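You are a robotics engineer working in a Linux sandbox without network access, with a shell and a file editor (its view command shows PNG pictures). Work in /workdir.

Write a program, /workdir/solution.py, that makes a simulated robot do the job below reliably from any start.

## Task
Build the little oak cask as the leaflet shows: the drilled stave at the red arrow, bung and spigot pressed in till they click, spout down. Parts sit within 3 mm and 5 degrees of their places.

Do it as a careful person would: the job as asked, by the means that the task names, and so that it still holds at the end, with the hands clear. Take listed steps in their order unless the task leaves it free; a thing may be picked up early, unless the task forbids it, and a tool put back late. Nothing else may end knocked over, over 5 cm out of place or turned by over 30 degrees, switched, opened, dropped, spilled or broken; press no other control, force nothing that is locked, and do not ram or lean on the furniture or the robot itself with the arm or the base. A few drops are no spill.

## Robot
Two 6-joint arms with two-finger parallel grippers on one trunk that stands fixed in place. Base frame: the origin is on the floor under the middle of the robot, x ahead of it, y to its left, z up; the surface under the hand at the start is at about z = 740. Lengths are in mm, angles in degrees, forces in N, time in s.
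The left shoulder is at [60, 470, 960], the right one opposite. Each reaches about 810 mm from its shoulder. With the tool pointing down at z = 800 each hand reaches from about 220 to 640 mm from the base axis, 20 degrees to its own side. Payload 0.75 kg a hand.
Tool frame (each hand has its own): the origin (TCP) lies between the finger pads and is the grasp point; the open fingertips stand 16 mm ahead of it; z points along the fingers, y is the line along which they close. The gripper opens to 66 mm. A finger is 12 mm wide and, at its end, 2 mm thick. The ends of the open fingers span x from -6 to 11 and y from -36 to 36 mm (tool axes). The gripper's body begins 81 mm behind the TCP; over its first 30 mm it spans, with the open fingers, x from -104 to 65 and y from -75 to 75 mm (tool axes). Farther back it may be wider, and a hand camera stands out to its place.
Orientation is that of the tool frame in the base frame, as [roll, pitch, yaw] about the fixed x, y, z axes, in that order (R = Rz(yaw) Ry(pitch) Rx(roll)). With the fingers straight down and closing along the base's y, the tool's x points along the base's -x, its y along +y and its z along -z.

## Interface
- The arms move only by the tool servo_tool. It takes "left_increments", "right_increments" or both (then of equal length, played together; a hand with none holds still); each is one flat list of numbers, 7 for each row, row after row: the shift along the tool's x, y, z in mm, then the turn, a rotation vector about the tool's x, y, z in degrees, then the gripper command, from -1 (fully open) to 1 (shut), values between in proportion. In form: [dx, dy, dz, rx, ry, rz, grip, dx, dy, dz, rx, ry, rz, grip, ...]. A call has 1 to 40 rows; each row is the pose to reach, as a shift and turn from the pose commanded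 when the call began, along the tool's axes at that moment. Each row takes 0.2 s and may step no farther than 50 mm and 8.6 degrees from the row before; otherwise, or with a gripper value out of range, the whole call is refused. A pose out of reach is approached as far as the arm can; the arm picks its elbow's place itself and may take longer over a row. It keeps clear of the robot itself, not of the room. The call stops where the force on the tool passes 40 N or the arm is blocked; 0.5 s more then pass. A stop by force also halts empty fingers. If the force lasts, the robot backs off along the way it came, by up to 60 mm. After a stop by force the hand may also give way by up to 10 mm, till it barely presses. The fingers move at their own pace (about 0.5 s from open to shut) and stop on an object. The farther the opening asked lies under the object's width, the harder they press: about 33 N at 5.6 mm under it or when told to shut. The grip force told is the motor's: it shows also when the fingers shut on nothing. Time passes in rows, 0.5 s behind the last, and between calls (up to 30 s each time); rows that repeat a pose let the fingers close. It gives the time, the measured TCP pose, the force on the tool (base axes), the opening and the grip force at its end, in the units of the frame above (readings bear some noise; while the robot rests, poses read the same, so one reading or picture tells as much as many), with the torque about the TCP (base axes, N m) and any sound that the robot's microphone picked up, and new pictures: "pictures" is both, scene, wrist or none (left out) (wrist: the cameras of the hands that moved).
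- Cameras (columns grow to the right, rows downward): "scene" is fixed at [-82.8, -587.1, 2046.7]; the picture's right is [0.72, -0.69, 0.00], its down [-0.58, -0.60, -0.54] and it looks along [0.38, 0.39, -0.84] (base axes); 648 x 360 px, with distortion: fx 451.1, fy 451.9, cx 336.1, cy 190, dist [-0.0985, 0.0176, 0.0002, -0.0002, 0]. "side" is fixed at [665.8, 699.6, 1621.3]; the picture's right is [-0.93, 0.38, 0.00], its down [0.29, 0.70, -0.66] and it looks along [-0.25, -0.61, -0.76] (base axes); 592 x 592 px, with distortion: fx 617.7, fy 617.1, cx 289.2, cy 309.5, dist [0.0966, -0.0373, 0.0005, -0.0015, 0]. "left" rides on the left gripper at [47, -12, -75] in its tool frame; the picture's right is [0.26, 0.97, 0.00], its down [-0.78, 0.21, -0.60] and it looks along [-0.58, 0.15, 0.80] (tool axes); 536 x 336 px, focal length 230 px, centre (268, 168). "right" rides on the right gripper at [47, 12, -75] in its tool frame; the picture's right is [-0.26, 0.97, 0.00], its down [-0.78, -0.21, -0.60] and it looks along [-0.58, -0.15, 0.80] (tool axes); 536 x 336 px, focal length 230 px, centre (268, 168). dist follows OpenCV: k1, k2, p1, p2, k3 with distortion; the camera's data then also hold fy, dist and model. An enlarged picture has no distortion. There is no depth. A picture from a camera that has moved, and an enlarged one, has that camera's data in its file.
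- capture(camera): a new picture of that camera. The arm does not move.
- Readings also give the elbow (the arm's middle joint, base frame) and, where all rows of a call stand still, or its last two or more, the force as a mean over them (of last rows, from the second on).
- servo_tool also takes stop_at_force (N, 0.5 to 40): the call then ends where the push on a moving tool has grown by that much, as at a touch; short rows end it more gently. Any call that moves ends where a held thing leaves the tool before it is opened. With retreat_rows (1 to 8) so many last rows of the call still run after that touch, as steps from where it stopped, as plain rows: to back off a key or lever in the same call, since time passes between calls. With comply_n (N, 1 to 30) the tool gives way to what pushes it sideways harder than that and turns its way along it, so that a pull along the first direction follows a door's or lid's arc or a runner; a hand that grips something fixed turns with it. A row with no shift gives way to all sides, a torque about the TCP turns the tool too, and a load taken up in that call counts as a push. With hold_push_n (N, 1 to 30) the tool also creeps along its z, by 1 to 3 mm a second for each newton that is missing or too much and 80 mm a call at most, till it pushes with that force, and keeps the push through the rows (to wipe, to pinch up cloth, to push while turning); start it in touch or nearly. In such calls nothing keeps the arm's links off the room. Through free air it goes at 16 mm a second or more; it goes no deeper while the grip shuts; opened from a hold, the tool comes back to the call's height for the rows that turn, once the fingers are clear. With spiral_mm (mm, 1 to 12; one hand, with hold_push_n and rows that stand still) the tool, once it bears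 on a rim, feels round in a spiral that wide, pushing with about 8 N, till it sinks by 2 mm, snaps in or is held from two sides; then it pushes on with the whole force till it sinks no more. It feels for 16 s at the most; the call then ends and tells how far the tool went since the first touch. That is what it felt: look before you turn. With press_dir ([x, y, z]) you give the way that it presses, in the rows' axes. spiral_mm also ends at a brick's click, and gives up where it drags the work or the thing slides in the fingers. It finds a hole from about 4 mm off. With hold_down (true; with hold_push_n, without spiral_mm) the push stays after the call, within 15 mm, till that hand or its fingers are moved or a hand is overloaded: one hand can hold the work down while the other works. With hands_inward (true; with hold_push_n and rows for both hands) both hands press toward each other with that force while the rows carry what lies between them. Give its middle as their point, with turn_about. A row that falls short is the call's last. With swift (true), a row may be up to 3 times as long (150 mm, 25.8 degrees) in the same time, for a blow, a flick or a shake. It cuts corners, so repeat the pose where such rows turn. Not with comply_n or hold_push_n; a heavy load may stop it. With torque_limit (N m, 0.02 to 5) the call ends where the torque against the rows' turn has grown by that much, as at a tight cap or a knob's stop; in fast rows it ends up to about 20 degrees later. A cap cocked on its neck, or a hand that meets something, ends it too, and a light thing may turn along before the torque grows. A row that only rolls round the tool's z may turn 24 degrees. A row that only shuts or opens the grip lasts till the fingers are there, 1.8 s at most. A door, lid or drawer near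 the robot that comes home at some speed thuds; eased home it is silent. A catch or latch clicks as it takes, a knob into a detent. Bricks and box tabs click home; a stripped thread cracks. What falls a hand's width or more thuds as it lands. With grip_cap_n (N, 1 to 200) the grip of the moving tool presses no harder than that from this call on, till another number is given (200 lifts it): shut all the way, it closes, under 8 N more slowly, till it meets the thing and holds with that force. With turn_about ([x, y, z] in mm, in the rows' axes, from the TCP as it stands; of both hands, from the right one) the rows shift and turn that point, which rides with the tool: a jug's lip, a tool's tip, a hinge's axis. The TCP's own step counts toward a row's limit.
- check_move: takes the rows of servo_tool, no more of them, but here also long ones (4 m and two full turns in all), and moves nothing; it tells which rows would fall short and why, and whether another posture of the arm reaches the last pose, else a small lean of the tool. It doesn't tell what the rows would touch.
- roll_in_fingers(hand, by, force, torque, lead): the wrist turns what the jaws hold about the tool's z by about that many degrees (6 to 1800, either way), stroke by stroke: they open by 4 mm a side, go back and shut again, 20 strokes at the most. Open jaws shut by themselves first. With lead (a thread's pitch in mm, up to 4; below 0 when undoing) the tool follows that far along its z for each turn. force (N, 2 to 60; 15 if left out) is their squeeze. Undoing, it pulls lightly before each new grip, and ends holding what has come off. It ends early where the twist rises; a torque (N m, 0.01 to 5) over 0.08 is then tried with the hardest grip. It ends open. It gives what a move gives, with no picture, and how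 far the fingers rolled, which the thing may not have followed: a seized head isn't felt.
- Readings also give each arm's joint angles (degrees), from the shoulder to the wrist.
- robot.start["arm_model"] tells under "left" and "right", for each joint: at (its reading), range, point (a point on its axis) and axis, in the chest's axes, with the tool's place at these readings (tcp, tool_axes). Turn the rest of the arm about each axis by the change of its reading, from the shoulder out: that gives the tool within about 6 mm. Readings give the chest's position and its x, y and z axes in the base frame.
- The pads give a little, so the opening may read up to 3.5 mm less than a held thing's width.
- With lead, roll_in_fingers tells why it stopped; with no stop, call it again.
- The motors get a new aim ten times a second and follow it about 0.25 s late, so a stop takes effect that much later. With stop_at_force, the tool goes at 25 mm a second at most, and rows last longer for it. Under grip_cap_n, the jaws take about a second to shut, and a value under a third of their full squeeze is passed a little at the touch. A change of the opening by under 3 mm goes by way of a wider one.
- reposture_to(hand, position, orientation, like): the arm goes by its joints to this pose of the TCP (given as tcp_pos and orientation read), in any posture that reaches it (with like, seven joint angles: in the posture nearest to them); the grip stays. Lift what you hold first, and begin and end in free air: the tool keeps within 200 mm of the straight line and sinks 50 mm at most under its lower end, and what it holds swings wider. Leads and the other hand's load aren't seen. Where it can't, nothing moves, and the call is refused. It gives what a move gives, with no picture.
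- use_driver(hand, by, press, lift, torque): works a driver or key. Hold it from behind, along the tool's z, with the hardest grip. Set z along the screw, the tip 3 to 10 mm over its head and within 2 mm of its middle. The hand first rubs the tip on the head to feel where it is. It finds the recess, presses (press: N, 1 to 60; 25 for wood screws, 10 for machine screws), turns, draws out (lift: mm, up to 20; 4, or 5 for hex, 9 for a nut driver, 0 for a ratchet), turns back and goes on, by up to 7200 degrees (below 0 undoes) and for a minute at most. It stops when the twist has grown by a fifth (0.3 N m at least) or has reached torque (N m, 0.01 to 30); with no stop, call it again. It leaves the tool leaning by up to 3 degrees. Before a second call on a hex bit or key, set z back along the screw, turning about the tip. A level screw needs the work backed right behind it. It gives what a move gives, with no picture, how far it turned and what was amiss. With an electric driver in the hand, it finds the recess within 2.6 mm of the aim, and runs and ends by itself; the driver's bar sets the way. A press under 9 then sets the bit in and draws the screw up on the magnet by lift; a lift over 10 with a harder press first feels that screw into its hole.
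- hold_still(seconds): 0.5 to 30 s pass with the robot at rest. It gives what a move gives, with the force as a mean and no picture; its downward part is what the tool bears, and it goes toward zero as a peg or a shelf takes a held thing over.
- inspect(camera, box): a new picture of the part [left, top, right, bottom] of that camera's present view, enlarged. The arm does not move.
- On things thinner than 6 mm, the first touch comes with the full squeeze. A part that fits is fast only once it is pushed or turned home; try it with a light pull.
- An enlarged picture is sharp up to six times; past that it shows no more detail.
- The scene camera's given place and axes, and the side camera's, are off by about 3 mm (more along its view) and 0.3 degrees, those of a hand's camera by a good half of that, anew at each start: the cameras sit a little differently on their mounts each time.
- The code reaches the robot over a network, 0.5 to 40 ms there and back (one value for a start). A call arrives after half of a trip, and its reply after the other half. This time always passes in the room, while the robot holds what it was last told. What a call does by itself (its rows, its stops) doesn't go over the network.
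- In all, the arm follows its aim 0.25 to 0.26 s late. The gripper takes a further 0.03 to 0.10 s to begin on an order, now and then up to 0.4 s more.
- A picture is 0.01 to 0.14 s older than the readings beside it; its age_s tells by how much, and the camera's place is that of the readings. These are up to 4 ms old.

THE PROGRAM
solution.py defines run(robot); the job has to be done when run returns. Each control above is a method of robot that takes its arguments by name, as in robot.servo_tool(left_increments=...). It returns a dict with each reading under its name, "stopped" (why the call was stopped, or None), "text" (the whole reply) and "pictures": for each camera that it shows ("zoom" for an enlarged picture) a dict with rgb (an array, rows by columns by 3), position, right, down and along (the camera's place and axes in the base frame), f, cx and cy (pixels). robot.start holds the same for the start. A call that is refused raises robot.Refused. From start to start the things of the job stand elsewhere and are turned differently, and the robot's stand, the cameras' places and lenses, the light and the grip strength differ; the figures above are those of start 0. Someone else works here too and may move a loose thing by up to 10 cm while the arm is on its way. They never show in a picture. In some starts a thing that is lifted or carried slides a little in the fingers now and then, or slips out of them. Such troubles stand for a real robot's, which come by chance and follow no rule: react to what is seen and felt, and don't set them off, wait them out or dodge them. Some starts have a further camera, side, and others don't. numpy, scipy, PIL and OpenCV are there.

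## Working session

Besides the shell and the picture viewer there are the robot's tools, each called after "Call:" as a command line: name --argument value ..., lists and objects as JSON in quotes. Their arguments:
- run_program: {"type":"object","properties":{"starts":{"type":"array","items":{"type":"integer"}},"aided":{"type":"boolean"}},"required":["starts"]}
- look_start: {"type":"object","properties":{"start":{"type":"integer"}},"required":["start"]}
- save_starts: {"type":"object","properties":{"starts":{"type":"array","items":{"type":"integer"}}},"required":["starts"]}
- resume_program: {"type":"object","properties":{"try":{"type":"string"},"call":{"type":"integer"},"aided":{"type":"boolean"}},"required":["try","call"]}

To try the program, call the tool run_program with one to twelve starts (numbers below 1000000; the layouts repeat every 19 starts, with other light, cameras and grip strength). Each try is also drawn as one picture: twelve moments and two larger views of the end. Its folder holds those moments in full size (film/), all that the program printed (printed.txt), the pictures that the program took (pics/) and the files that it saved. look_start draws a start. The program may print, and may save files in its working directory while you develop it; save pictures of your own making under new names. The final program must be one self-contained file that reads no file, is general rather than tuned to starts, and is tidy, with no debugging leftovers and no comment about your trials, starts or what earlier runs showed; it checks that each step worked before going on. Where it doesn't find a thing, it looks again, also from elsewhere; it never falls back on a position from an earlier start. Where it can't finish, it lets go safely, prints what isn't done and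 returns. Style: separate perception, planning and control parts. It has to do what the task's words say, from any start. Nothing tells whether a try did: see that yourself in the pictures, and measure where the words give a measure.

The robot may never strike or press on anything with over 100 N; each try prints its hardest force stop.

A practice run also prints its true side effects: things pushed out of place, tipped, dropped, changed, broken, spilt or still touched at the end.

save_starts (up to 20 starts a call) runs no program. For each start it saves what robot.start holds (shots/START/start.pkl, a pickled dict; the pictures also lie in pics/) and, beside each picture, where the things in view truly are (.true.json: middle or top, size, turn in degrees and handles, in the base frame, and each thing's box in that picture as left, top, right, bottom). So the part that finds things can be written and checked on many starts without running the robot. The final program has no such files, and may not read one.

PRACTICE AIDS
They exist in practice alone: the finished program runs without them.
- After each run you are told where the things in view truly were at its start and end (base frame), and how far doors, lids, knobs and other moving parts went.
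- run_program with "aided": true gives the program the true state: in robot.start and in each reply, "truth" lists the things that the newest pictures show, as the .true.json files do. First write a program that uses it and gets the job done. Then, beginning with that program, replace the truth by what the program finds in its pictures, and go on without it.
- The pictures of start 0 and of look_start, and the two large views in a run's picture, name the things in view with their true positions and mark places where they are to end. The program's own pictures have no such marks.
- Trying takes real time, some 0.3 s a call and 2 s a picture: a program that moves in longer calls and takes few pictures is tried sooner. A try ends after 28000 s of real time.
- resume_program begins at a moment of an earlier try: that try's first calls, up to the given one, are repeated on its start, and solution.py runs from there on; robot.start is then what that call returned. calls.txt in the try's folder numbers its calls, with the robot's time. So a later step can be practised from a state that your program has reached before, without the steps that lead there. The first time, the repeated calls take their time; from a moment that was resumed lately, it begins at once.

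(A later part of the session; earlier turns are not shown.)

Call:
run_program --starts '[50,64,71,25,35,36,39,42,51,72]'

```text
start 50: the program ran to its end; ended at 2398 s after 1083 calls; force stops 0; side effects: none; picture: runs/024_start50/film.png
truly, at the start (base frame, mm): tap stave middle [455.0, 220.0, 837.0], turned -90.0 degrees; oak stave middle [430.0, 185.0, 828.0], turned -69.0 degrees; oak stave middle [511.0, 394.0, 756.0], turned 163.0 degrees; oak stave middle [674.0, 366.0, 755.0], turned -64.0 degrees; oak stave middle [668.0, 308.0, 755.0], turned -68.0 degrees; oak stave middle [552.0, 220.0, 836.0], turned -90.0 degrees; oak stave middle [697.0, 215.0, 757.0], turned -37.0 degrees; oak stave middle [513.0, 413.0, 773.0], turned -115.0 degrees; oak stave middle [447.0, 328.0, 836.0], turned -90.0 degrees; oak stave middle [447.0, 274.0, 836.0], turned -90.0 degrees; iron hoop middle [602.0, -379.0, 757.0], turned -24.0 degrees; steel hoop middle [372.0, -170.0, 758.0], turned 78.0 degrees; brass hoop middle [350.0, -365.0, 756.0], turned -144.0 degrees; charred stick middle [358.0, 273.0, 813.0], turned -90.0 degrees; cask lid middle [535.0, -137.0, 766.0], turned 175.0 degrees; cork bung middle [358.0, 217.0, 771.0], turned -90.0 degrees
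truly, at the end (base frame, mm): tap stave middle [465.0, 30.0, 858.0], turned -91.0 degrees; oak stave middle [534.0, -20.0, 858.0], turned 18.0 degrees; oak stave middle [502.0, 80.0, 858.0], turned -162.0 degrees; oak stave middle [475.0, 61.0, 858.0], turned -126.0 degrees; oak stave middle [501.0, -21.0, 858.0], turned -17.0 degrees; oak stave middle [561.0, -1.0, 858.0], turned 54.0 degrees; oak stave middle [475.0, -1.0, 858.0], turned -54.0 degrees; oak stave middle [534.0, 80.0, 858.0], turned 162.0 degrees; oak stave middle [571.0, 30.0, 858.0], turned 89.0 degrees; oak stave middle [561.0, 61.0, 858.0], turned 127.0 degrees; iron hoop middle [517.0, 31.0, 818.0], turned -86.0 degrees; steel hoop middle [372.0, -170.0, 758.0], turned 77.0 degrees; brass hoop middle [350.0, -365.0, 755.0], turned -144.0 degrees; charred stick middle [517.0, 30.0, 835.0], turned -36.0 degrees; cask lid middle [535.0, -137.0, 766.0], turned 174.0 degrees; cork bung middle [358.0, 217.0, 771.0], turned -90.0 degrees
seated 12 cpu 587

start 64: the program ran to its end; ended at 1956 s after 938 calls; force stops 0; side effects: none; picture: runs/024_start64/film.png
truly, at the start (base frame, mm): tap stave middle [447.0, 120.0, 836.0], turned -90.0 degrees; oak stave middle [386.0, 65.0, 763.0], turned 153.0 degrees; oak stave middle [697.0, 307.0, 748.0], turned 112.0 degrees; oak stave middle [701.0, 288.0, 762.0], turned -9.0 degrees; oak stave middle [552.0, 174.0, 836.0], turned -90.0 degrees; oak stave middle [611.0, 113.0, 756.0], turned -165.0 degrees; oak stave middle [569.0, 96.0, 776.0], turned -55.0 degrees; oak stave middle [397.0, 266.0, 756.0], turned -169.0 degrees; oak stave middle [447.0, 228.0, 836.0], turned -90.0 degrees; oak stave middle [544.0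, 275.0, 776.0], turned -32.0 degrees; iron hoop middle [624.0, -394.0, 760.0], turned -100.0 degrees; steel hoop middle [343.0, -217.0, 758.0], turned -109.0 degrees; brass hoop middle [372.0, -466.0, 758.0], turned -69.0 degrees; charred stick middle [358.0, 173.0, 813.0], turned -90.0 degrees; cask lid middle [551.0, -245.0, 766.0], turned -90.0 degrees; cork bung middle [297.0, 91.0, 754.0], turned 29.0 degrees
truly, at the end (base frame, mm): tap stave middle [469.0, -70.0, 858.0], turned -91.0 degrees; oak stave middle [538.0, -121.0, 858.0], turned 18.0 degrees; oak stave middle [478.0, -39.0, 858.0], turned -125.0 degrees; oak stave middle [506.0, -121.0, 858.0], turned -18.0 degrees; oak stave middle [565.0, -39.0, 858.0], turned 127.0 degrees; oak stave middle [479.0, -102.0, 858.0], turned -53.0 degrees; oak stave middle [565.0, -101.0, 858.0], turned 54.0 degrees; oak stave middle [505.0, -20.0, 858.0], turned -161.0 degrees; oak stave middle [575.0, -70.0, 858.0], turned 90.0 degrees; oak stave middle [538.0, -19.0, 858.0], turned 163.0 degrees; iron hoop middle [522.0, -70.0, 818.0], turned -139.0 degrees; steel hoop middle [521.0, -70.0, 872.0], turned 25.0 degrees; brass hoop middle [521.0, -70.0, 922.0], turned 81.0 degrees; charred stick middle [522.0, -70.0, 835.0], turned -63.0 degrees; cask lid middle [524.0, -70.0, 948.0], turned -80.0 degrees; cork bung middle [524.0, -70.0, 965.0], turned 117.0 degrees
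seated 17 cpu 483

start 71: the program ran to its end; ended at 2132 s after 830 calls; force stops 0; side effects: none; picture: runs/024_start71/film.png
truly, at the start (base frame, mm): tap stave middle [505.0, 179.0, 838.0], turned -90.0 degrees; oak stave middle [475.0, 125.0, 784.0], turned -38.0 degrees; oak stave middle [555.0, 306.0, 756.0], turned -174.0 degrees; oak stave middle [689.0, 404.0, 749.0], turned 41.0 degrees; oak stave middle [673.0, 196.0, 756.0], turned -167.0 degrees; oak stave middle [537.0, 147.0, 756.0], turned -179.0 degrees; oak stave middle [602.0, 116.0, 836.0], turned -90.0 degrees; oak stave middle [440.0, 433.0, 755.0], turned 12.0 degrees; oak stave middle [526.0, 270.0, 773.0], turned 83.0 degrees; oak stave middle [497.0, 224.0, 836.0], turned -90.0 degrees; iron hoop middle [640.0, -408.0, 758.0], turned -68.0 degrees; steel hoop middle [391.0, -139.0, 758.0], turned -71.0 degrees; brass hoop middle [424.0, -371.0, 758.0], turned -30.0 degrees; charred stick middle [408.0, 223.0, 813.0], turned -90.0 degrees; cask lid middle [567.0, -182.0, 766.0], turned -103.0 degrees; cork bung middle [374.0, 130.0, 763.0], turned -65.0 degrees
truly, at the end (base frame, mm): tap stave middle [514.0, -20.0, 858.0], turned -90.0 degrees; oak stave middle [611.0, -51.0, 858.0], turned 54.0 degrees; oak stave middle [585.0, -71.0, 858.0], turned 18.0 degrees; oak stave middle [551.0, -71.0, 858.0], turned -17.0 degrees; oak stave middle [524.0, 12.0, 858.0], turned -126.0 degrees; oak stave middle [536.0, 154.0, 756.0], turned -179.0 degrees; oak stave middle [612.0, 11.0, 858.0], turned 126.0 degrees; oak stave middle [551.0, 30.0, 858.0], turned -162.0 degrees; oak stave middle [585.0, 31.0, 858.0], turned 162.0 degrees; oak stave middle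 [621.0, -20.0, 858.0], turned 90.0 degrees; iron hoop middle [641.0, -408.0, 758.0], turned -68.0 degrees; steel hoop middle [391.0, -139.0, 758.0], turned -71.0 degrees; brass hoop middle [424.0, -371.0, 758.0], turned -30.0 degrees; charred stick middle [568.0, -19.0, 835.0], turned -155.0 degrees; cask lid middle [567.0, -182.0, 766.0], turned -103.0 degrees; cork bung middle [374.0, 130.0, 763.0], turned -65.0 degrees
seated 10 cpu 1048

start 25: the program ran to its end; ended at 2257 s after 1050 calls; force stops 0; side effects: none; picture: runs/024_start25/film.png
truly, at the start (base frame, mm): tap stave middle [447.0, 270.0, 836.0], turned -90.0 degrees; oak stave middle [461.0, 225.0, 776.0], turned -83.0 degrees; oak stave middle [730.0, 508.0, 746.0], turned 100.0 degrees; oak stave middle [711.0, 449.0, 749.0], turned -76.0 degrees; oak stave middle [646.0, 318.0, 752.0], turned 148.0 degrees; oak stave middle [587.0, 270.0, 778.0], turned 64.0 degrees; oak stave middle [552.0, 216.0, 836.0], turned -90.0 degrees; oak stave middle [544.0, 484.0, 758.0], turned -63.0 degrees; oak stave middle [592.0, 335.0, 771.0], turned 80.0 degrees; oak stave middle [447.0, 324.0, 836.0], turned -90.0 degrees; iron hoop middle [562.0, -315.0, 760.0], turned -105.0 degrees; steel hoop middle [349.0, -61.0, 758.0], turned -179.0 degrees; brass hoop middle [355.0, -236.0, 758.0], turned -84.0 degrees; charred stick middle [358.0, 323.0, 813.0], turned -90.0 degrees; cask lid middle [495.0, -84.0, 766.0], turned -1.0 degrees; cork bung middle [399.0, 299.0, 764.0], turned 61.0 degrees
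truly, at the end (base frame, mm): tap stave middle [465.0, 80.0, 858.0], turned -92.0 degrees; oak stave middle [534.0, 30.0, 858.0], turned 19.0 degrees; oak stave middle [475.0, 112.0, 858.0], turned -125.0 degrees; oak stave middle [501.0, 29.0, 858.0], turned -18.0 degrees; oak stave middle [475.0, 49.0, 858.0], turned -55.0 degrees; oak stave middle [561.0, 49.0, 858.0], turned 54.0 degrees; oak stave middle [561.0, 111.0, 858.0], turned 126.0 degrees; oak stave middle [535.0, 131.0, 858.0], turned 161.0 degrees; oak stave middle [502.0, 131.0, 858.0], turned -163.0 degrees; oak stave middle [571.0, 80.0, 858.0], turned 91.0 degrees; iron hoop middle [518.0, 81.0, 818.0], turned -92.0 degrees; steel hoop middle [518.0, 80.0, 872.0], turned 139.0 degrees; brass hoop middle [518.0, 80.0, 922.0], turned -125.0 degrees; charred stick middle [518.0, 81.0, 835.0], turned -17.0 degrees; cask lid middle [495.0, -84.0, 766.0], turned -1.0 degrees; cork bung middle [399.0, 299.0, 764.0], turned 61.0 degrees
seated 13 cpu 544

start 35: the program ran to its end; ended at 1979 s after 973 calls; force stops 0; side effects: none; picture: runs/024_start35/film.png
truly, at the start (base frame, mm): tap stave middle [447.0, 220.0, 836.0], turned -90.0 degrees; oak stave middle [578.0, 124.0, 767.0], turned -94.0 degrees; oak stave middle [701.0, 443.0, 746.0], turned 141.0 degrees; oak stave middle [741.0, 376.0, 749.0], turned -60.0 degrees; oak stave middle [630.0, 353.0, 758.0], turned 4.0 degrees; oak stave middle [552.0, 220.0, 836.0], turned -90.0 degrees; oak stave middle [703.0, 175.0, 806.0], turned 103.0 degrees; oak stave middle [280.0, 402.0, 749.0], turned 128.0 degrees; oak stave middle [501.0, 315.0, 756.0], turned -167.0 degrees; oak stave middle [548.0, 260.0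, 777.0], turned -76.0 degrees; iron hoop middle [580.0, -310.0, 760.0], turned -87.0 degrees; steel hoop middle [401.0, -150.0, 758.0], turned -90.0 degrees; brass hoop middle [356.0, -374.0, 755.0], turned 174.0 degrees; charred stick middle [358.0, 273.0, 813.0], turned -90.0 degrees; cask lid middle [551.0, -145.0, 766.0], turned -90.0 degrees; cork bung middle [325.0, 166.0, 764.0], turned -1.0 degrees
truly, at the end (base frame, mm): tap stave middle [464.0, 31.0, 858.0], turned -89.0 degrees; oak stave middle [561.0, -1.0, 858.0], turned 55.0 degrees; oak stave middle [475.0, 61.0, 858.0], turned -126.0 degrees; oak stave middle [501.0, 81.0, 858.0], turned -162.0 degrees; oak stave middle [475.0, -1.0, 858.0], turned -54.0 degrees; oak stave middle [571.0, 30.0, 858.0], turned 90.0 degrees; oak stave middle [534.0, 81.0, 858.0], turned 161.0 degrees; oak stave middle [534.0, -21.0, 858.0], turned 19.0 degrees; oak stave middle [501.0, -21.0, 858.0], turned -19.0 degrees; oak stave middle [561.0, 62.0, 858.0], turned 125.0 degrees; iron hoop middle [518.0, 30.0, 818.0], turned -67.0 degrees; steel hoop middle [517.0, 30.0, 872.0], turned 167.0 degrees; brass hoop middle [517.0, 30.0, 922.0], turned -59.0 degrees; charred stick middle [518.0, 30.0, 835.0], turned -167.0 degrees; cask lid middle [517.0, 30.0, 948.0], turned -116.0 degrees; cork bung middle [517.0, 30.0, 964.0], turned 131.0 degrees
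seated 17 cpu 505

start 36: the program ran to its end; ended at 2169 s after 1045 calls; force stops 0; side effects: none; picture: runs/024_start36/film.png
truly, at the start (base frame, mm): tap stave middle [447.0, 170.0, 836.0], turned -90.0 degrees; oak stave middle [447.0, 116.0, 836.0], turned -90.0 degrees; oak stave middle [683.0, 352.0, 754.0], turned -91.0 degrees; oak stave middle [592.0, 320.0, 767.0], turned 72.0 degrees; oak stave middle [427.0, 227.0, 778.0], turned 63.0 degrees; oak stave middle [583.0, 243.0, 773.0], turned 61.0 degrees; oak stave middle [578.0, 149.0, 775.0], turned -94.0 degrees; oak stave middle [399.0, 355.0, 766.0], turned -165.0 degrees; oak stave middle [447.0, 278.0, 836.0], turned -90.0 degrees; oak stave middle [408.0, 234.0, 756.0], turned 1.0 degrees; iron hoop middle [577.0, -340.0, 760.0], turned -177.0 degrees; steel hoop middle [401.0, -200.0, 758.0], turned -90.0 degrees; brass hoop middle [357.0, -361.0, 758.0], turned 125.0 degrees; charred stick middle [358.0, 223.0, 813.0], turned -90.0 degrees; cask lid middle [543.0, -179.0, 766.0], turned -12.0 degrees; cork bung middle [364.0, 122.0, 762.0], turned -160.0 degrees
truly, at the end (base frame, mm): tap stave middle [465.0, -20.0, 858.0], turned -90.0 degrees; oak stave middle [502.0, -71.0, 858.0], turned -18.0 degrees; oak stave middle [476.0, 11.0, 858.0], turned -126.0 degrees; oak stave middle [535.0, -71.0, 858.0], turned 18.0 degrees; oak stave middle [562.0, 11.0, 858.0], turned 127.0 degrees; oak stave middle [535.0, 30.0, 858.0], turned 162.0 degrees; oak stave middle [562.0, -51.0, 858.0], turned 55.0 degrees; oak stave middle [502.0, 30.0, 858.0], turned -162.0 degrees; oak stave middle [572.0, -20.0, 858.0], turned 91.0 degrees; oak stave middle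 [475.0, -52.0, 858.0], turned -55.0 degrees; iron hoop middle [519.0, -20.0, 818.0], turned -57.0 degrees; steel hoop middle [519.0, -20.0, 872.0], turned -76.0 degrees; brass hoop middle [518.0, -20.0, 922.0], turned -36.0 degrees; charred stick middle [518.0, -20.0, 835.0], turned -146.0 degrees; cask lid middle [518.0, -20.0, 948.0], turned 14.0 degrees; cork bung middle [518.0, -20.0, 964.0], turned -152.0 degrees
seated 16 cpu 545

start 39: the program ran to its end; ended at 2184 s after 1037 calls; force stops 0; side effects: none; picture: runs/024_start39/film.png
truly, at the start (base frame, mm): tap stave middle [497.0, 220.0, 836.0], turned -90.0 degrees; oak stave middle [547.0, 223.0, 771.0], turned 178.0 degrees; oak stave middle [577.0, 464.0, 768.0], turned 139.0 degrees; oak stave middle [733.0, 326.0, 762.0], turned -88.0 degrees; oak stave middle [602.0, 274.0, 836.0], turned -90.0 degrees; oak stave middle [663.0, 299.0, 760.0], turned -141.0 degrees; oak stave middle [675.0, 240.0, 766.0], turned 164.0 degrees; oak stave middle [471.0, 536.0, 749.0], turned -5.0 degrees; oak stave middle [611.0, 449.0, 756.0], turned -79.0 degrees; oak stave middle [549.0, 243.0, 756.0], turned -168.0 degrees; iron hoop middle [601.0, -386.0, 759.0], turned 52.0 degrees; steel hoop middle [403.0, -165.0, 758.0], turned -122.0 degrees; brass hoop middle [426.0, -365.0, 758.0], turned 6.0 degrees; charred stick middle [408.0, 273.0, 813.0], turned -90.0 degrees; cask lid middle [592.0, -197.0, 766.0], turned -59.0 degrees; cork bung middle [445.0, 217.0, 764.0], turned -34.0 degrees
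truly, at the end (base frame, mm): tap stave middle [514.0, 30.0, 858.0], turned -90.0 degrees; oak stave middle [611.0, 61.0, 858.0], turned 126.0 degrees; oak stave middle [611.0, -1.0, 858.0], turned 54.0 degrees; oak stave middle [551.0, -21.0, 858.0], turned -16.0 degrees; oak stave middle [621.0, 30.0, 858.0], turned 90.0 degrees; oak stave middle [524.0, 61.0, 858.0], turned -125.0 degrees; oak stave middle [524.0, -2.0, 858.0], turned -52.0 degrees; oak stave middle [584.0, -21.0, 858.0], turned 19.0 degrees; oak stave middle [584.0, 80.0, 858.0], turned 161.0 degrees; oak stave middle [551.0, 81.0, 858.0], turned -162.0 degrees; iron hoop middle [567.0, 30.0, 818.0], turned 133.0 degrees; steel hoop middle [567.0, 29.0, 872.0], turned -56.0 degrees; brass hoop middle [567.0, 30.0, 922.0], turned -37.0 degrees; charred stick middle [568.0, 30.0, 835.0], turned -109.0 degrees; cask lid middle [564.0, 30.0, 948.0], turned -78.0 degrees; cork bung middle [564.0, 30.0, 964.0], turned -105.0 degrees
seated 15 cpu 557

start 42: the program ran to its end; ended at 1972 s after 989 calls; force stops 0; side effects: none; picture: runs/024_start42/film.png
truly, at the start (base frame, mm): tap stave middle [447.0, 220.0, 836.0], turned -90.0 degrees; oak stave middle [570.0, 229.0, 776.0], turned -71.0 degrees; oak stave middle [634.0, 492.0, 746.0], turned 89.0 degrees; oak stave middle [643.0, 478.0, 759.0], turned -179.0 degrees; oak stave middle [602.0, 372.0, 758.0], turned 15.0 degrees; oak stave middle [656.0, 313.0, 749.0], turned 5.0 degrees; oak stave middle [649.0, 161.0, 780.0], turned -85.0 degrees; oak stave middle [331.0, 470.0, 748.0], turned 81.0 degrees; oak stave middle [580.0, 336.0, 773.0], turned 80.0 degrees; oak stave middle [487.0, 362.0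, 767.0], turned -178.0 degrees; iron hoop middle [610.0, -334.0, 758.0], turned 124.0 degrees; steel hoop middle [401.0, -150.0, 758.0], turned -90.0 degrees; brass hoop middle [338.0, -349.0, 756.0], turned -123.0 degrees; charred stick middle [358.0, 273.0, 813.0], turned -90.0 degrees; cask lid middle [582.0, -143.0, 766.0], turned -3.0 degrees; cork bung middle [381.0, 166.0, 762.0], turned -28.0 degrees
truly, at the end (base frame, mm): tap stave middle [464.0, 30.0, 858.0], turned -90.0 degrees; oak stave middle [561.0, 62.0, 858.0], turned 126.0 degrees; oak stave middle [475.0, 62.0, 858.0], turned -126.0 degrees; oak stave middle [534.0, 81.0, 858.0], turned 162.0 degrees; oak stave middle [534.0, -20.0, 858.0], turned 19.0 degrees; oak stave middle [475.0, -1.0, 858.0], turned -55.0 degrees; oak stave middle [571.0, 31.0, 858.0], turned 90.0 degrees; oak stave middle [501.0, -20.0, 858.0], turned -18.0 degrees; oak stave middle [561.0, -1.0, 858.0], turned 55.0 degrees; oak stave middle [501.0, 81.0, 858.0], turned -162.0 degrees; iron hoop middle [518.0, 30.0, 818.0], turned -162.0 degrees; steel hoop middle [517.0, 30.0, 872.0], turned 179.0 degrees; brass hoop middle [518.0, 30.0, 922.0], turned 27.0 degrees; charred stick middle [517.0, 31.0, 835.0], turned 161.0 degrees; cask lid middle [517.0, 31.0, 948.0], turned -7.0 degrees; cork bung middle [517.0, 31.0, 964.0], turned -21.0 degrees
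seated 17 cpu 461

start 51: the program ran to its end; ended at 2471 s after 1066 calls; force stops 0; side effects: none; picture: runs/024_start51/film.png
truly, at the start (base frame, mm): tap stave middle [453.0, 120.0, 836.0], turned -90.0 degrees; oak stave middle [401.0, 131.0, 756.0], turned 176.0 degrees; oak stave middle [723.0, 295.0, 749.0], turned -64.0 degrees; oak stave middle [616.0, 201.0, 756.0], turned -173.0 degrees; oak stave middle [552.0, 174.0, 836.0], turned -90.0 degrees; oak stave middle [679.0, 127.0, 762.0], turned -86.0 degrees; oak stave middle [581.0, 128.0, 766.0], turned 0.0 degrees; oak stave middle [441.0, 349.0, 753.0], turned -112.0 degrees; oak stave middle [447.0, 228.0, 836.0], turned -90.0 degrees; oak stave middle [498.0, 139.0, 756.0], turned -173.0 degrees; iron hoop middle [584.0, -418.0, 760.0], turned -75.0 degrees; steel hoop middle [367.0, -238.0, 758.0], turned -78.0 degrees; brass hoop middle [386.0, -469.0, 758.0], turned -139.0 degrees; charred stick middle [358.0, 173.0, 813.0], turned -90.0 degrees; cask lid middle [592.0, -257.0, 766.0], turned 175.0 degrees; cork bung middle [293.0, 113.0, 754.0], turned -179.0 degrees
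truly, at the end (base frame, mm): tap stave middle [464.0, -70.0, 858.0], turned -90.0 degrees; oak stave middle [534.0, -20.0, 858.0], turned 162.0 degrees; oak stave middle [501.0, -19.0, 858.0], turned -162.0 degrees; oak stave middle [501.0, -121.0, 858.0], turned -18.0 degrees; oak stave middle [561.0, -39.0, 858.0], turned 126.0 degrees; oak stave middle [561.0, -102.0, 858.0], turned 54.0 degrees; oak stave middle [478.0, 423.0, 756.0], turned -176.0 degrees; oak stave middle [535.0, -121.0, 858.0], turned 18.0 degrees; oak stave middle [571.0, -70.0, 858.0], turned 91.0 degrees; oak stave middle [475.0, -39.0, 858.0], turned -126.0 degrees; iron hoop middle [584.0, -418.0, 760.0], turned -75.0 degrees; steel hoop middle [367.0, -238.0, 758.0], turned -79.0 degrees; brass hoop middle [386.0, -469.0, 758.0], turned -139.0 degrees; charred stick middle [518.0, -70.0, 835.0], turned -66.0 degrees; cask lid middle [592.0, -257.0, 766.0], turned 175.0 degrees; cork bung middle [293.0, 113.0, 754.0], turned -179.0 degrees
seated 10 cpu 667

start 72: the program ran to its end; ended at 2189 s after 1073 calls; force stops 0; side effects: none; picture: runs/024_start72/film.png
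truly, at the start (base frame, mm): tap stave middle [497.0, 220.0, 836.0], turned -90.0 degrees; oak stave middle [547.0, 237.0, 758.0], turned 10.0 degrees; oak stave middle [605.0, 434.0, 756.0], turned -89.0 degrees; oak stave middle [653.0, 431.0, 775.0], turned -11.0 degrees; oak stave middle [602.0, 274.0, 836.0], turned -90.0 degrees; oak stave middle [674.0, 257.0, 756.0], turned 170.0 degrees; oak stave middle [602.0, 166.0, 836.0], turned -90.0 degrees; oak stave middle [584.0, 434.0, 772.0], turned -39.0 degrees; oak stave middle [449.0, 320.0, 756.0], turned 179.0 degrees; oak stave middle [599.0, 337.0, 776.0], turned -94.0 degrees; iron hoop middle [661.0, -283.0, 760.0], turned -7.0 degrees; steel hoop middle [451.0, -150.0, 758.0], turned -90.0 degrees; brass hoop middle [451.0, -350.0, 758.0], turned 73.0 degrees; charred stick middle [408.0, 273.0, 813.0], turned -90.0 degrees; cask lid middle [601.0, -145.0, 766.0], turned -90.0 degrees; cork bung middle [408.0, 217.0, 771.0], turned -90.0 degrees
truly, at the end (base frame, mm): tap stave middle [514.0, 30.0, 858.0], turned -90.0 degrees; oak stave middle [551.0, -20.0, 858.0], turned -19.0 degrees; oak stave middle [551.0, 81.0, 858.0], turned -162.0 degrees; oak stave middle [584.0, 81.0, 858.0], turned 162.0 degrees; oak stave middle [611.0, 62.0, 858.0], turned 126.0 degrees; oak stave middle [525.0, -1.0, 858.0], turned -54.0 degrees; oak stave middle [621.0, 31.0, 858.0], turned 90.0 degrees; oak stave middle [584.0, -20.0, 858.0], turned 18.0 degrees; oak stave middle [525.0, 62.0, 858.0], turned -126.0 degrees; oak stave middle [611.0, -1.0, 858.0], turned 55.0 degrees; iron hoop middle [568.0, 30.0, 818.0], turned 14.0 degrees; steel hoop middle [567.0, 30.0, 872.0], turned -160.0 degrees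; brass hoop middle [567.0, 30.0, 922.0], turned -3.0 degrees; charred stick middle [568.0, 30.0, 835.0], turned -34.0 degrees; cask lid middle [568.0, 30.0, 948.0], turned -148.0 degrees; cork bung middle [568.0, 31.0, 964.0], turned -147.0 degrees
seated 17 cpu 547
```

```bash
cd /workdir; ls runs | tail -12; for d in runs/024_*; do echo == $d; tail -n 4 $d/log.txt | cut -c1-220; done
```

```text
023_start52
023_start53
024_start25
024_start35
024_start36
024_start39
024_start42
024_start50
024_start51
024_start64
024_start71
024_start72
== runs/024_start25
1048 2252.6   544  miss [22.05  0.16  0.25] tip [-0.03  0.16 22.05] rot [ 0.09 -0.24] sd 0.27
1049 2254.8   544  grip right 15.6 -> 16.1 F [5.2, 6.5, 1.5]
1050 2257.1   544  == CK brass hoop S(0) seated 13
1050 2257.1   544  END 329 MB 6077 s {'capture': (269, 433), 'reposture_to': (2, 3), 'servo_tool': (531, 4412), 'inspect': (248, 525)} 2 2 {'OPENBLAS_NUM_THREADS': '1', 'OMP_NUM_THREADS': '1'}
== runs/024_start35
 969 1964.6   505  lean left [1. 0. 0.] F [-3.6, 2.5, -1.3] off [-0.01 -0.21  0.53] ok
 970 1966.0   505  grip left 28.4 -> 28.3 F [-3.1, 4.3, -1.5]
 971 1968.3   505  == CK spigot S(180) seated 16
 973 1979.5   505  END 252 MB 5683 s {'capture': (218, 365), 'reposture_to': (2, 3), 'servo_tool': (492, 4080), 'inspect': (261, 582)} 2 2 {'OPENBLAS_NUM_THREADS': '1', 'OMP_NUM_THREADS': '1'}
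== runs/024_start36
1043 2165.1   545  lean left [1. 0. 0.] F [-2.2, -4.0, -0.3] off [-0.12 -0.59  0.17] ok
1044 2166.4   545  grip left 28.4 -> 29.0 F [0.4, -2.2, -1.3]
1045 2168.7   545  == CK spigot S(180) seated 16
1045 2168.7   545  END 317 MB 6085 s {'capture': (234, 386), 'reposture_to': (3, 4), 'servo_tool': (525, 4352), 'inspect': (283, 607)} 2 2 {'OPENBLAS_NUM_THREADS': '1', 'OMP_NUM_THREADS': '1'}
== runs/024_start39
1035 2180.0   557  lean left [ 0.  0. -1.] F [5.7, -5.1, 5.8] off [ 0.37 -0.27 -0.31] ok
1036 2181.3   557  grip left 39.9 -> 40.4 F [5.2, -3.9, 5.6]
1037 2184.1   557  == CK bung S(0) seated 15
1037 2184.1   557  END 322 MB 6062 s {'capture': (248, 420), 'reposture_to': (4, 5), 'servo_tool': (515, 4325), 'inspect': (270, 596)} 2 2 {'OPENBLAS_NUM_THREADS': '1', 'OMP_NUM_THREADS': '1'}
== runs/024_start42
 985 1958.6   461  lean left [ 1. -0.  0.] F [-4.5, 1.3, -0.8] off [0.01 0.32 0.19] ok
 986 1960.0   461  grip left 28.5 -> 28.8 F [-2.8, 4.0, -1.9]
 987 1962.5   461  == CK spigot S(180) seated 16
 989 1971.6   461  END 301 MB 5468 s {'capture': (216, 364), 'reposture_to': (2, 3), 'servo_tool': (493, 3889), 'inspect': (278, 594)} 2 2 {'OPENBLAS_NUM_THREADS': '1', 'OMP_NUM_THREADS': '1'}
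== runs/024_start50
1083 2397.6   586   v529 side f4196 | kit 153/0.48/154 d0.0,0.0
1083 2397.6   587   miss fit iron hoop 3 views 70/0.73/145 [1.12 1.22 0.68] home
1083 2397.6   587  == CK steel hoop S(0) seated 12
1083 2397.6   587  END 344 MB 6006 s {'capture': (284, 462), 'reposture_to': (4, 5), 'servo_tool': (550, 4274), 'inspect': (245, 483)} 2 2 {'OPENBLAS_NUM_THREADS': '1', 'OMP_NUM_THREADS': '1'}
== runs/024_start51
1066 2470.9   667    add stave@[-40. 493. -33.]
1066 2470.9   667  v544 side f2971 | kit 397/0.78/397 d0.1,0.0
1066 2470.9   667  == CK stave S(-144) seated 10
1066 2470.9   667  END 353 MB 6254 s {'capture': (283, 454), 'reposture_to': (4, 7), 'servo_tool': (518, 4413), 'inspect': (261, 544)} 2 2 {'OPENBLAS_NUM_THREADS': '1', 'OMP_NUM_THREADS': '1'}
== runs/024_start64
 934 1945.9   483   lean right [9.3 0.  0. ] F [-12.0, -0.7, 0.1] off [ 5.25 -1.16  5.2 ] ok
 935 1947.4   483   TEXT heard: snap
 937 1951.3   483  == CK spigot S(180) seated 16
 938 1955.7   483  END 258 MB 5476 s {'capture': (205, 343), 'reposture_to': (2, 3), 'servo_tool': (476, 3942), 'inspect': (255, 532)} 2 2 {'OPENBLAS_NUM_THREADS': '1', 'OMP_NUM_THREADS': '1'}
== runs/024_start71
 828 2097.7  1003   v400 left f230 | kit 275/0.70/275 d0.8,0.1 | stave 42/0.57/42 d1.1,0.7
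 829 2097.7  1048  PRINT Setback: the stave can be neither gripped nor pushed.
 829 2097.7  1048  v401 left f495 | kit 93/0.69/93 d0.1,0.0 | stave 56/0.65/57 d0.2,0.3
 830 2132.0  1048  END 313 MB 5889 s {'capture': (213, 376), 'reposture_to': (3, 4), 'servo_tool': (426, 3790), 'inspect': (188, 402)} 2 2 {'OPENBLAS_NUM_THREADS': '1', 'OMP_NUM_THREADS': '1'}
== runs/024_start72
1069 2174.8   547  lean left [1. 0. 0.] F [-2.2, -2.4, -0.2] off [-0.02 -0.5   0.71] ok
1070 2176.2   547  grip left 28.6 -> 29.1 F [0.5, -1.7, 0.0]
1071 2178.7   547  == CK spigot S(180) seated 16
1073 2189.2   547  END 271 MB 6000 s {'capture': (242, 383), 'reposture_to': (3, 4), 'servo_tool': (539, 4273), 'inspect': (289, 616)} 2 2 {'OPENBLAS_NUM_THREADS': '1', 'OMP_NUM_THREADS': '1'}
```

```bash
cd /workdir; wc -l src/*.py; cat dev/rec.py; cat dev/mk.sh
```

```text
   296 src/a_geom.py
    75 src/b_arm.py
   138 src/c_kit.py
   222 src/d_vision.py
   217 src/e_world.py
   264 src/f_find.py
   183 src/g1_plan.py
   603 src/g2_grips.py
   263 src/h_control.py
   334 src/i_eyes.py
   318 src/j_skills.py
   247 src/k_job.py
  3160 total


# ---- development only: logging, recording and checkpoints
import os,pickle,time,glob,json,traceback,resource,builtins
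CFG=json.load(open('/workdir/dev/cfg.json'))
np.set_printoptions(precision=2,suppress=True,linewidth=200)
_S=dict(n=0,calls=0,clock=0,depth=0);_LOG=open('log.txt','a');_MOV=open('moves.txt','a')
def log(*a): builtins.print(f"{_S['calls']:4d} {_S['clock']:6.1f} {time.process_time():5.0f} "+' '*_S['depth'],*a,file=_LOG,flush=True)
def print(*a): log('PRINT',*a)
_SEEN=Counter();_RT=Counter();_RN=Counter()
class Proxy:
    def __init__(s,r,start): s.r,s.start,s.Refused=r,start,r.Refused
    def __getattr__(s,k):
        def f(**kw):
            _S['calls']+=1;t0=time.time();o=getattr(s.r,k)(**kw);_RT[k]+=time.time()-t0;_RN[k]+=1;_S['clock']=o.get('clock',_S['clock'])
            if o.get('stopped'):log('STOPPED',k,o['stopped'])
            if 1:
                for l in o['text'].split('\n'):
                    if l.strip() and (k not in('capture','inspect') or 'heard' in l) and not l.startswith(('clock','left_','right_','chest')):
                        key=''.join(c for c in l if c.isalpha())[:60];_SEEN[key]+=1
                        if _SEEN[key]<3 or any(x in l for x in('sound','heard','click','thud')):log('TEXT',l[:260])
            return o
        return f
def _short(a):
    if isinstance(a,Body):return f"{a.name}@{apply(inv(_J.world.kit.pose),a.centre).round()}"
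    if isinstance(a,Grip):return f"G({a.hand},w{a.width:.0f},o{a.opening:.0f},c{a.cost:.1f},f{a.family},p{apply(a.pose,PAD).round()},y{a.pose[:3,1].round(2)},z{a.pose[:3,2].round(2)})"
    if isinstance(a,Placing):return f"P(c{a.cost:.1f},s{a.short},o{a.opening:.0f})"
    if isinstance(a,Touch):return f'T({a.hand},p{a.point.round()},s{a.shift.round()},z{a.pose[:3,2].round(2)})'
    if isinstance(a,Seat):return f"S({azimuth(a.goal[:3,3]):.0f})"
    if isinstance(a,(str,int,float)):return str(a)
    return '.'
def trace(cls,*names):
    for name in names:
        def wrap(f,name=name):
            def g(self,*a,**k):
                log(name,*map(_short,a));_S['depth']+=1
                try:return f(self,*a,**k)
                finally:_S['depth']-=1
            return g
        if hasattr(cls,name):setattr(cls,name,wrap(getattr(cls,name)))
trace(Hands,'take','pass_on','press','shove','lay_down');trace(Mover,'_get_clear');trace(Eyes,'examine','review','find_in_hand');trace(Scout,'take_stock','find_tap_stave');trace(Job,'recover','check_on','dislodge');trace(Insertion,'hover','ease_home','press_home')
_ii=Insertion.__init__
def _init(self,*a):log('insertion',*map(_short,a[1:]),_short(_J.hands.grip_on(a[1])));_ii(self,*a)
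Insertion.__init__=_init
_pic=Driver.picture
def _picture(self,camera,around=None):
    _flush();v=_pic(self,camera,around);_S['n']+=1;_S['view']=(self.world,camera,v,_S['n'],[]);return v
Driver.picture=_picture
def _flush():
    if _S.get('view'):
        w,name,v,n,notes=_S.pop('view')
        log(f'v{n} {name} f{v.focal:.0f}',*notes)
        if CFG.get('save',1):
            d=dict(name=name,rgb=cv2.imencode('.jpg',v.rgb,[1,96])[1],f=v.focal,c=v.middle+.5,pose=_S.pop('vpose',v.pose),occ=[(b.name,'palm' if b.shape is PALM else 'limb' if b.shape is LIMB else [k for k in FINGERS if FINGERS[k] is b.shape][0],b.pose) for b in v.occluders],things=_S.pop('things',None) or [(t.name,t.pose,t.holder) for t in w.things],tag='')
            pickle.dump(d,open(f'v{n:03d}.pkl','wb'))
_loc=locate
def locate(*a,**k):
    _S['fit']=_loc(*a,**k);return _S['fit']
_meas=World._measure
def _measure(self,name,view,body,*a):
    before=inv(self.camera(name))@body.pose;r=_meas(self,name,view,body,*a);f=_S['fit']
    if _S.get('view'):
        d=body.shape.twist(before,inv(self.camera(name))@body.pose) if r else np.zeros(6)
        _S['view'][4].append(f"| {body.name[:5]} {'' if r else 'NO '}{f.score:.0f}/{f.share:.2f}/{f.lead:.0f}"+(f" d{norm(d[:3]):.1f},{norm(d[3:]):.1f}" if r else ''))
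        _S['things']=[(t.name,t.pose,t.holder) for t in self.things]
    return r
World._measure=_measure
def _report(tag,thing,seat):
    _flush();rel=inv(seat.at(0))@thing.pose
    log(tag,np.array(seat.miss(thing.pose)),'tip',apply(rel,seat.tip)-seat.tip,'rot',rotvec(rel)[:2],'sd',round(_J.world.doubt_between(thing,seat.tip,seat.host),2))
_wa=Eyes.watch
def _watch(self,thing,seat,*a):
    _report('pre',thing,seat);r=_wa(self,thing,seat,*a);_report('miss' if r else 'miss UNSEEN',thing,seat);return r
Eyes.watch=_watch
_fis=Eyes._fit_in_seat
def _fit(self,seat,views):
    _flush();f=_fis(self,seat,views);log('miss fit',seat.name,len(views),'views',f'{f.score:.0f}/{f.share:.2f}/{f.in_sight:.0f}',np.array(seat.miss(self.world.kit.pose@f.pose)),'home' if seat.is_home(self.world.kit.pose@f.pose) else 'NOT HOME');return f
Eyes._fit_in_seat=_fit
_le=Driver.lean
def _lean(self,hand,tool,point,force):
    r=_le(self,hand,tool,point,force);log('lean',hand,force.round(1),'F',self.reply[hand+'_force'],'off',(self.world.tool(hand)-tool)[:3,3],'ok' if r else 'CUT');return r
Driver.lean=_lean
_pl=Driver._play
def _play(self,hand,aims,*o):
    _flush();r=_pl(self,hand,aims,*o);R=self.reply
    builtins.print(json.dumps([_S['calls'],hand,self.aim_is_known[hand],*[np.round(x,3).tolist() for x in (self.aim[hand],self.world.joints[hand],R[hand+'_force'],R[hand+'_wrist_torque'],R[hand+'_gripper_width'])]]),file=_MOV,flush=True);return r
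Driver._play=_play
_fo=Driver.follow
def _follow(self,hand,path,*a,**k):
    q0=self.world.joints[hand];r=_fo(self,hand,path,*a,**k);path=np.atleast_2d(path)
    builtins.print(json.dumps([_S['calls'],hand,np.round(q0,3).tolist(),np.round(path,3).tolist(),np.round(self.world.joints[hand],3).tolist(),np.round(self.world.joints[OTHER[hand]],3).tolist()]),file=_PAT,flush=True)
    if not r or np.abs(self.world.joints[hand]-path[-1]).max()>3:log('SHORT',hand,self.world.joints[hand]-path[-1],self.reply['text'].replace('\n',' ; ')[:420])
    return r
Driver.follow=_follow;_PAT=open('paths.txt','a')
def cheat(eyes):
    w=eyes.world
    for n,p in pickle.load(open('/workdir/dev/cheat.pkl','rb'))[int(os.getcwd().split('start')[-1])%19]:w.add(n,KINDS[n].shape,w.kit.pose@p,doubt(2,2))
    eyes.planner.unseen_height=12;return True
if CFG.get('cheat'):Scout.survey=cheat
_gr=Driver.grip
def _grip(self,hand,opening):
    r=_gr(self,hand,opening);log('grip',hand,round(opening,1),'->',r,'F',self.reply[hand+'_force']);return r
Driver.grip=_grip
_add=World.add
def _a(self,name,*a):
    t=_add(self,name,*a);log('add',_short(t));return t
World.add=_a
_fg=World.forget
def _f(self,t):log('forget',_short(t));_fg(self,t)
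World.forget=_f
_adv=Job.advance
def _advance(self,seat):
    _flush();w,m=self.world,self.mover
    ck=dict(S={k:_S[k] for k in('n','calls','clock')},w={k:v for k,v in vars(w).items() if k not in('things','kit')},things=[{k:v for k,v in vars(t).items() if k!='shape'} for t in w.things],
        m={k:v for k,v in vars(m).items() if k not in('robot','world','planner','reply','lag')},lag={h:vars(m.lag[h]) for h in HANDS},unseen=self.planner.unseen_height,
        seats=[(w.things.index(s.thing) if s.thing in w.things else None,s.has_clicked) for s in self.seats],tcp=[m.reply[h+'_tcp_pos'] for h in HANDS])
    if not os.path.exists('start.pkl'):pickle.dump(m.robot.start,open('start.pkl','wb'))
    pickle.dump(ck,open(f"ck{_S['calls']:04d}.pkl",'wb'));log('== CK',seat.name,_short(seat),'seated',sum(t.seated for t in w.things))
    if sum(t.seated for t in w.things)>=CFG.get('stop',99) or time.time()-_T0>CFG.get('limit',1e9) or os.path.exists('STOP'):raise _Stop
    return _adv(self,seat)
Job.advance=_advance;_T0=time.time()
class _Stop(Exception):pass
def restore(J,ck):
    w=J.world;vars(w).update(ck['w']);vars(J.mover).update(ck['m']);J.planner.unseen_height=ck['unseen'];w.things=[]
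    for h in ck.get('lag',()):vars(J.mover.lag[h]).update(ck['lag'][h])
    for d in ck['things']:
        t=w.kit if d['name']=='kit' else Thing(d['name'],LEAFLET if d['name']=='leaflet' else KINDS[d['name']].shape,0);vars(t).update(d);w.things.append(t)
    for s,(k,c) in zip(J.seats,ck['seats']):s.thing,s.has_clicked=None if k is None else w.things[k],c
    w.count_as_seated(w.kit,False)
def run(robot):
    global _J
    ck=None
    if CFG.get('resume'):
        ck=pickle.load(open(CFG['resume'],'rb'));start=pickle.load(open(os.path.dirname(CFG['resume'])+'/start.pkl','rb'))
    _J=J=Job(Proxy(robot,start if ck else robot.start))
    if ck:
        restore(J,ck);_S.update(ck['S'])
        log('resumed',ck['tcp'],[robot.start.get(h+'_tcp_pos') for h in HANDS])
        if 'left_tcp_pos' in robot.start:J.mover._take(robot.start)
        if any(s.thing for s in J.stages[1]):J.stages=J.stages[1:]
    try:
        if CFG.get('exp'):exec(open(CFG['exp']).read(),globals());experiment(J)
        else:
            if ck or J.prepare():J.assemble()
            J.persist(J.withdraw)
    except _Stop:pass
    except Exception:log(traceback.format_exc());builtins.print('EXC',traceback.format_exc()[-300:])
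    _flush();log('END',resource.getrusage(0).ru_maxrss//1024,'MB',round(time.time()-_T0),'s',{k:(_RN[k],round(_RT[k])) for k in _RT},os.cpu_count(),cv2.getNumThreads(),{k:v for k,v in os.environ.items() if 'THREADS' in k});builtins.print('seated',sum(t.seated for t in J.world.things),'cpu',round(time.process_time()))
#!/bin/bash
cd /workdir; echo "${1:-{\}}" > dev/cfg.json; cat src/*.py dev/rec.py > solution.py; python -c "import ast;ast.parse(open('solution.py').read())"; cat dev/cfg.json
```

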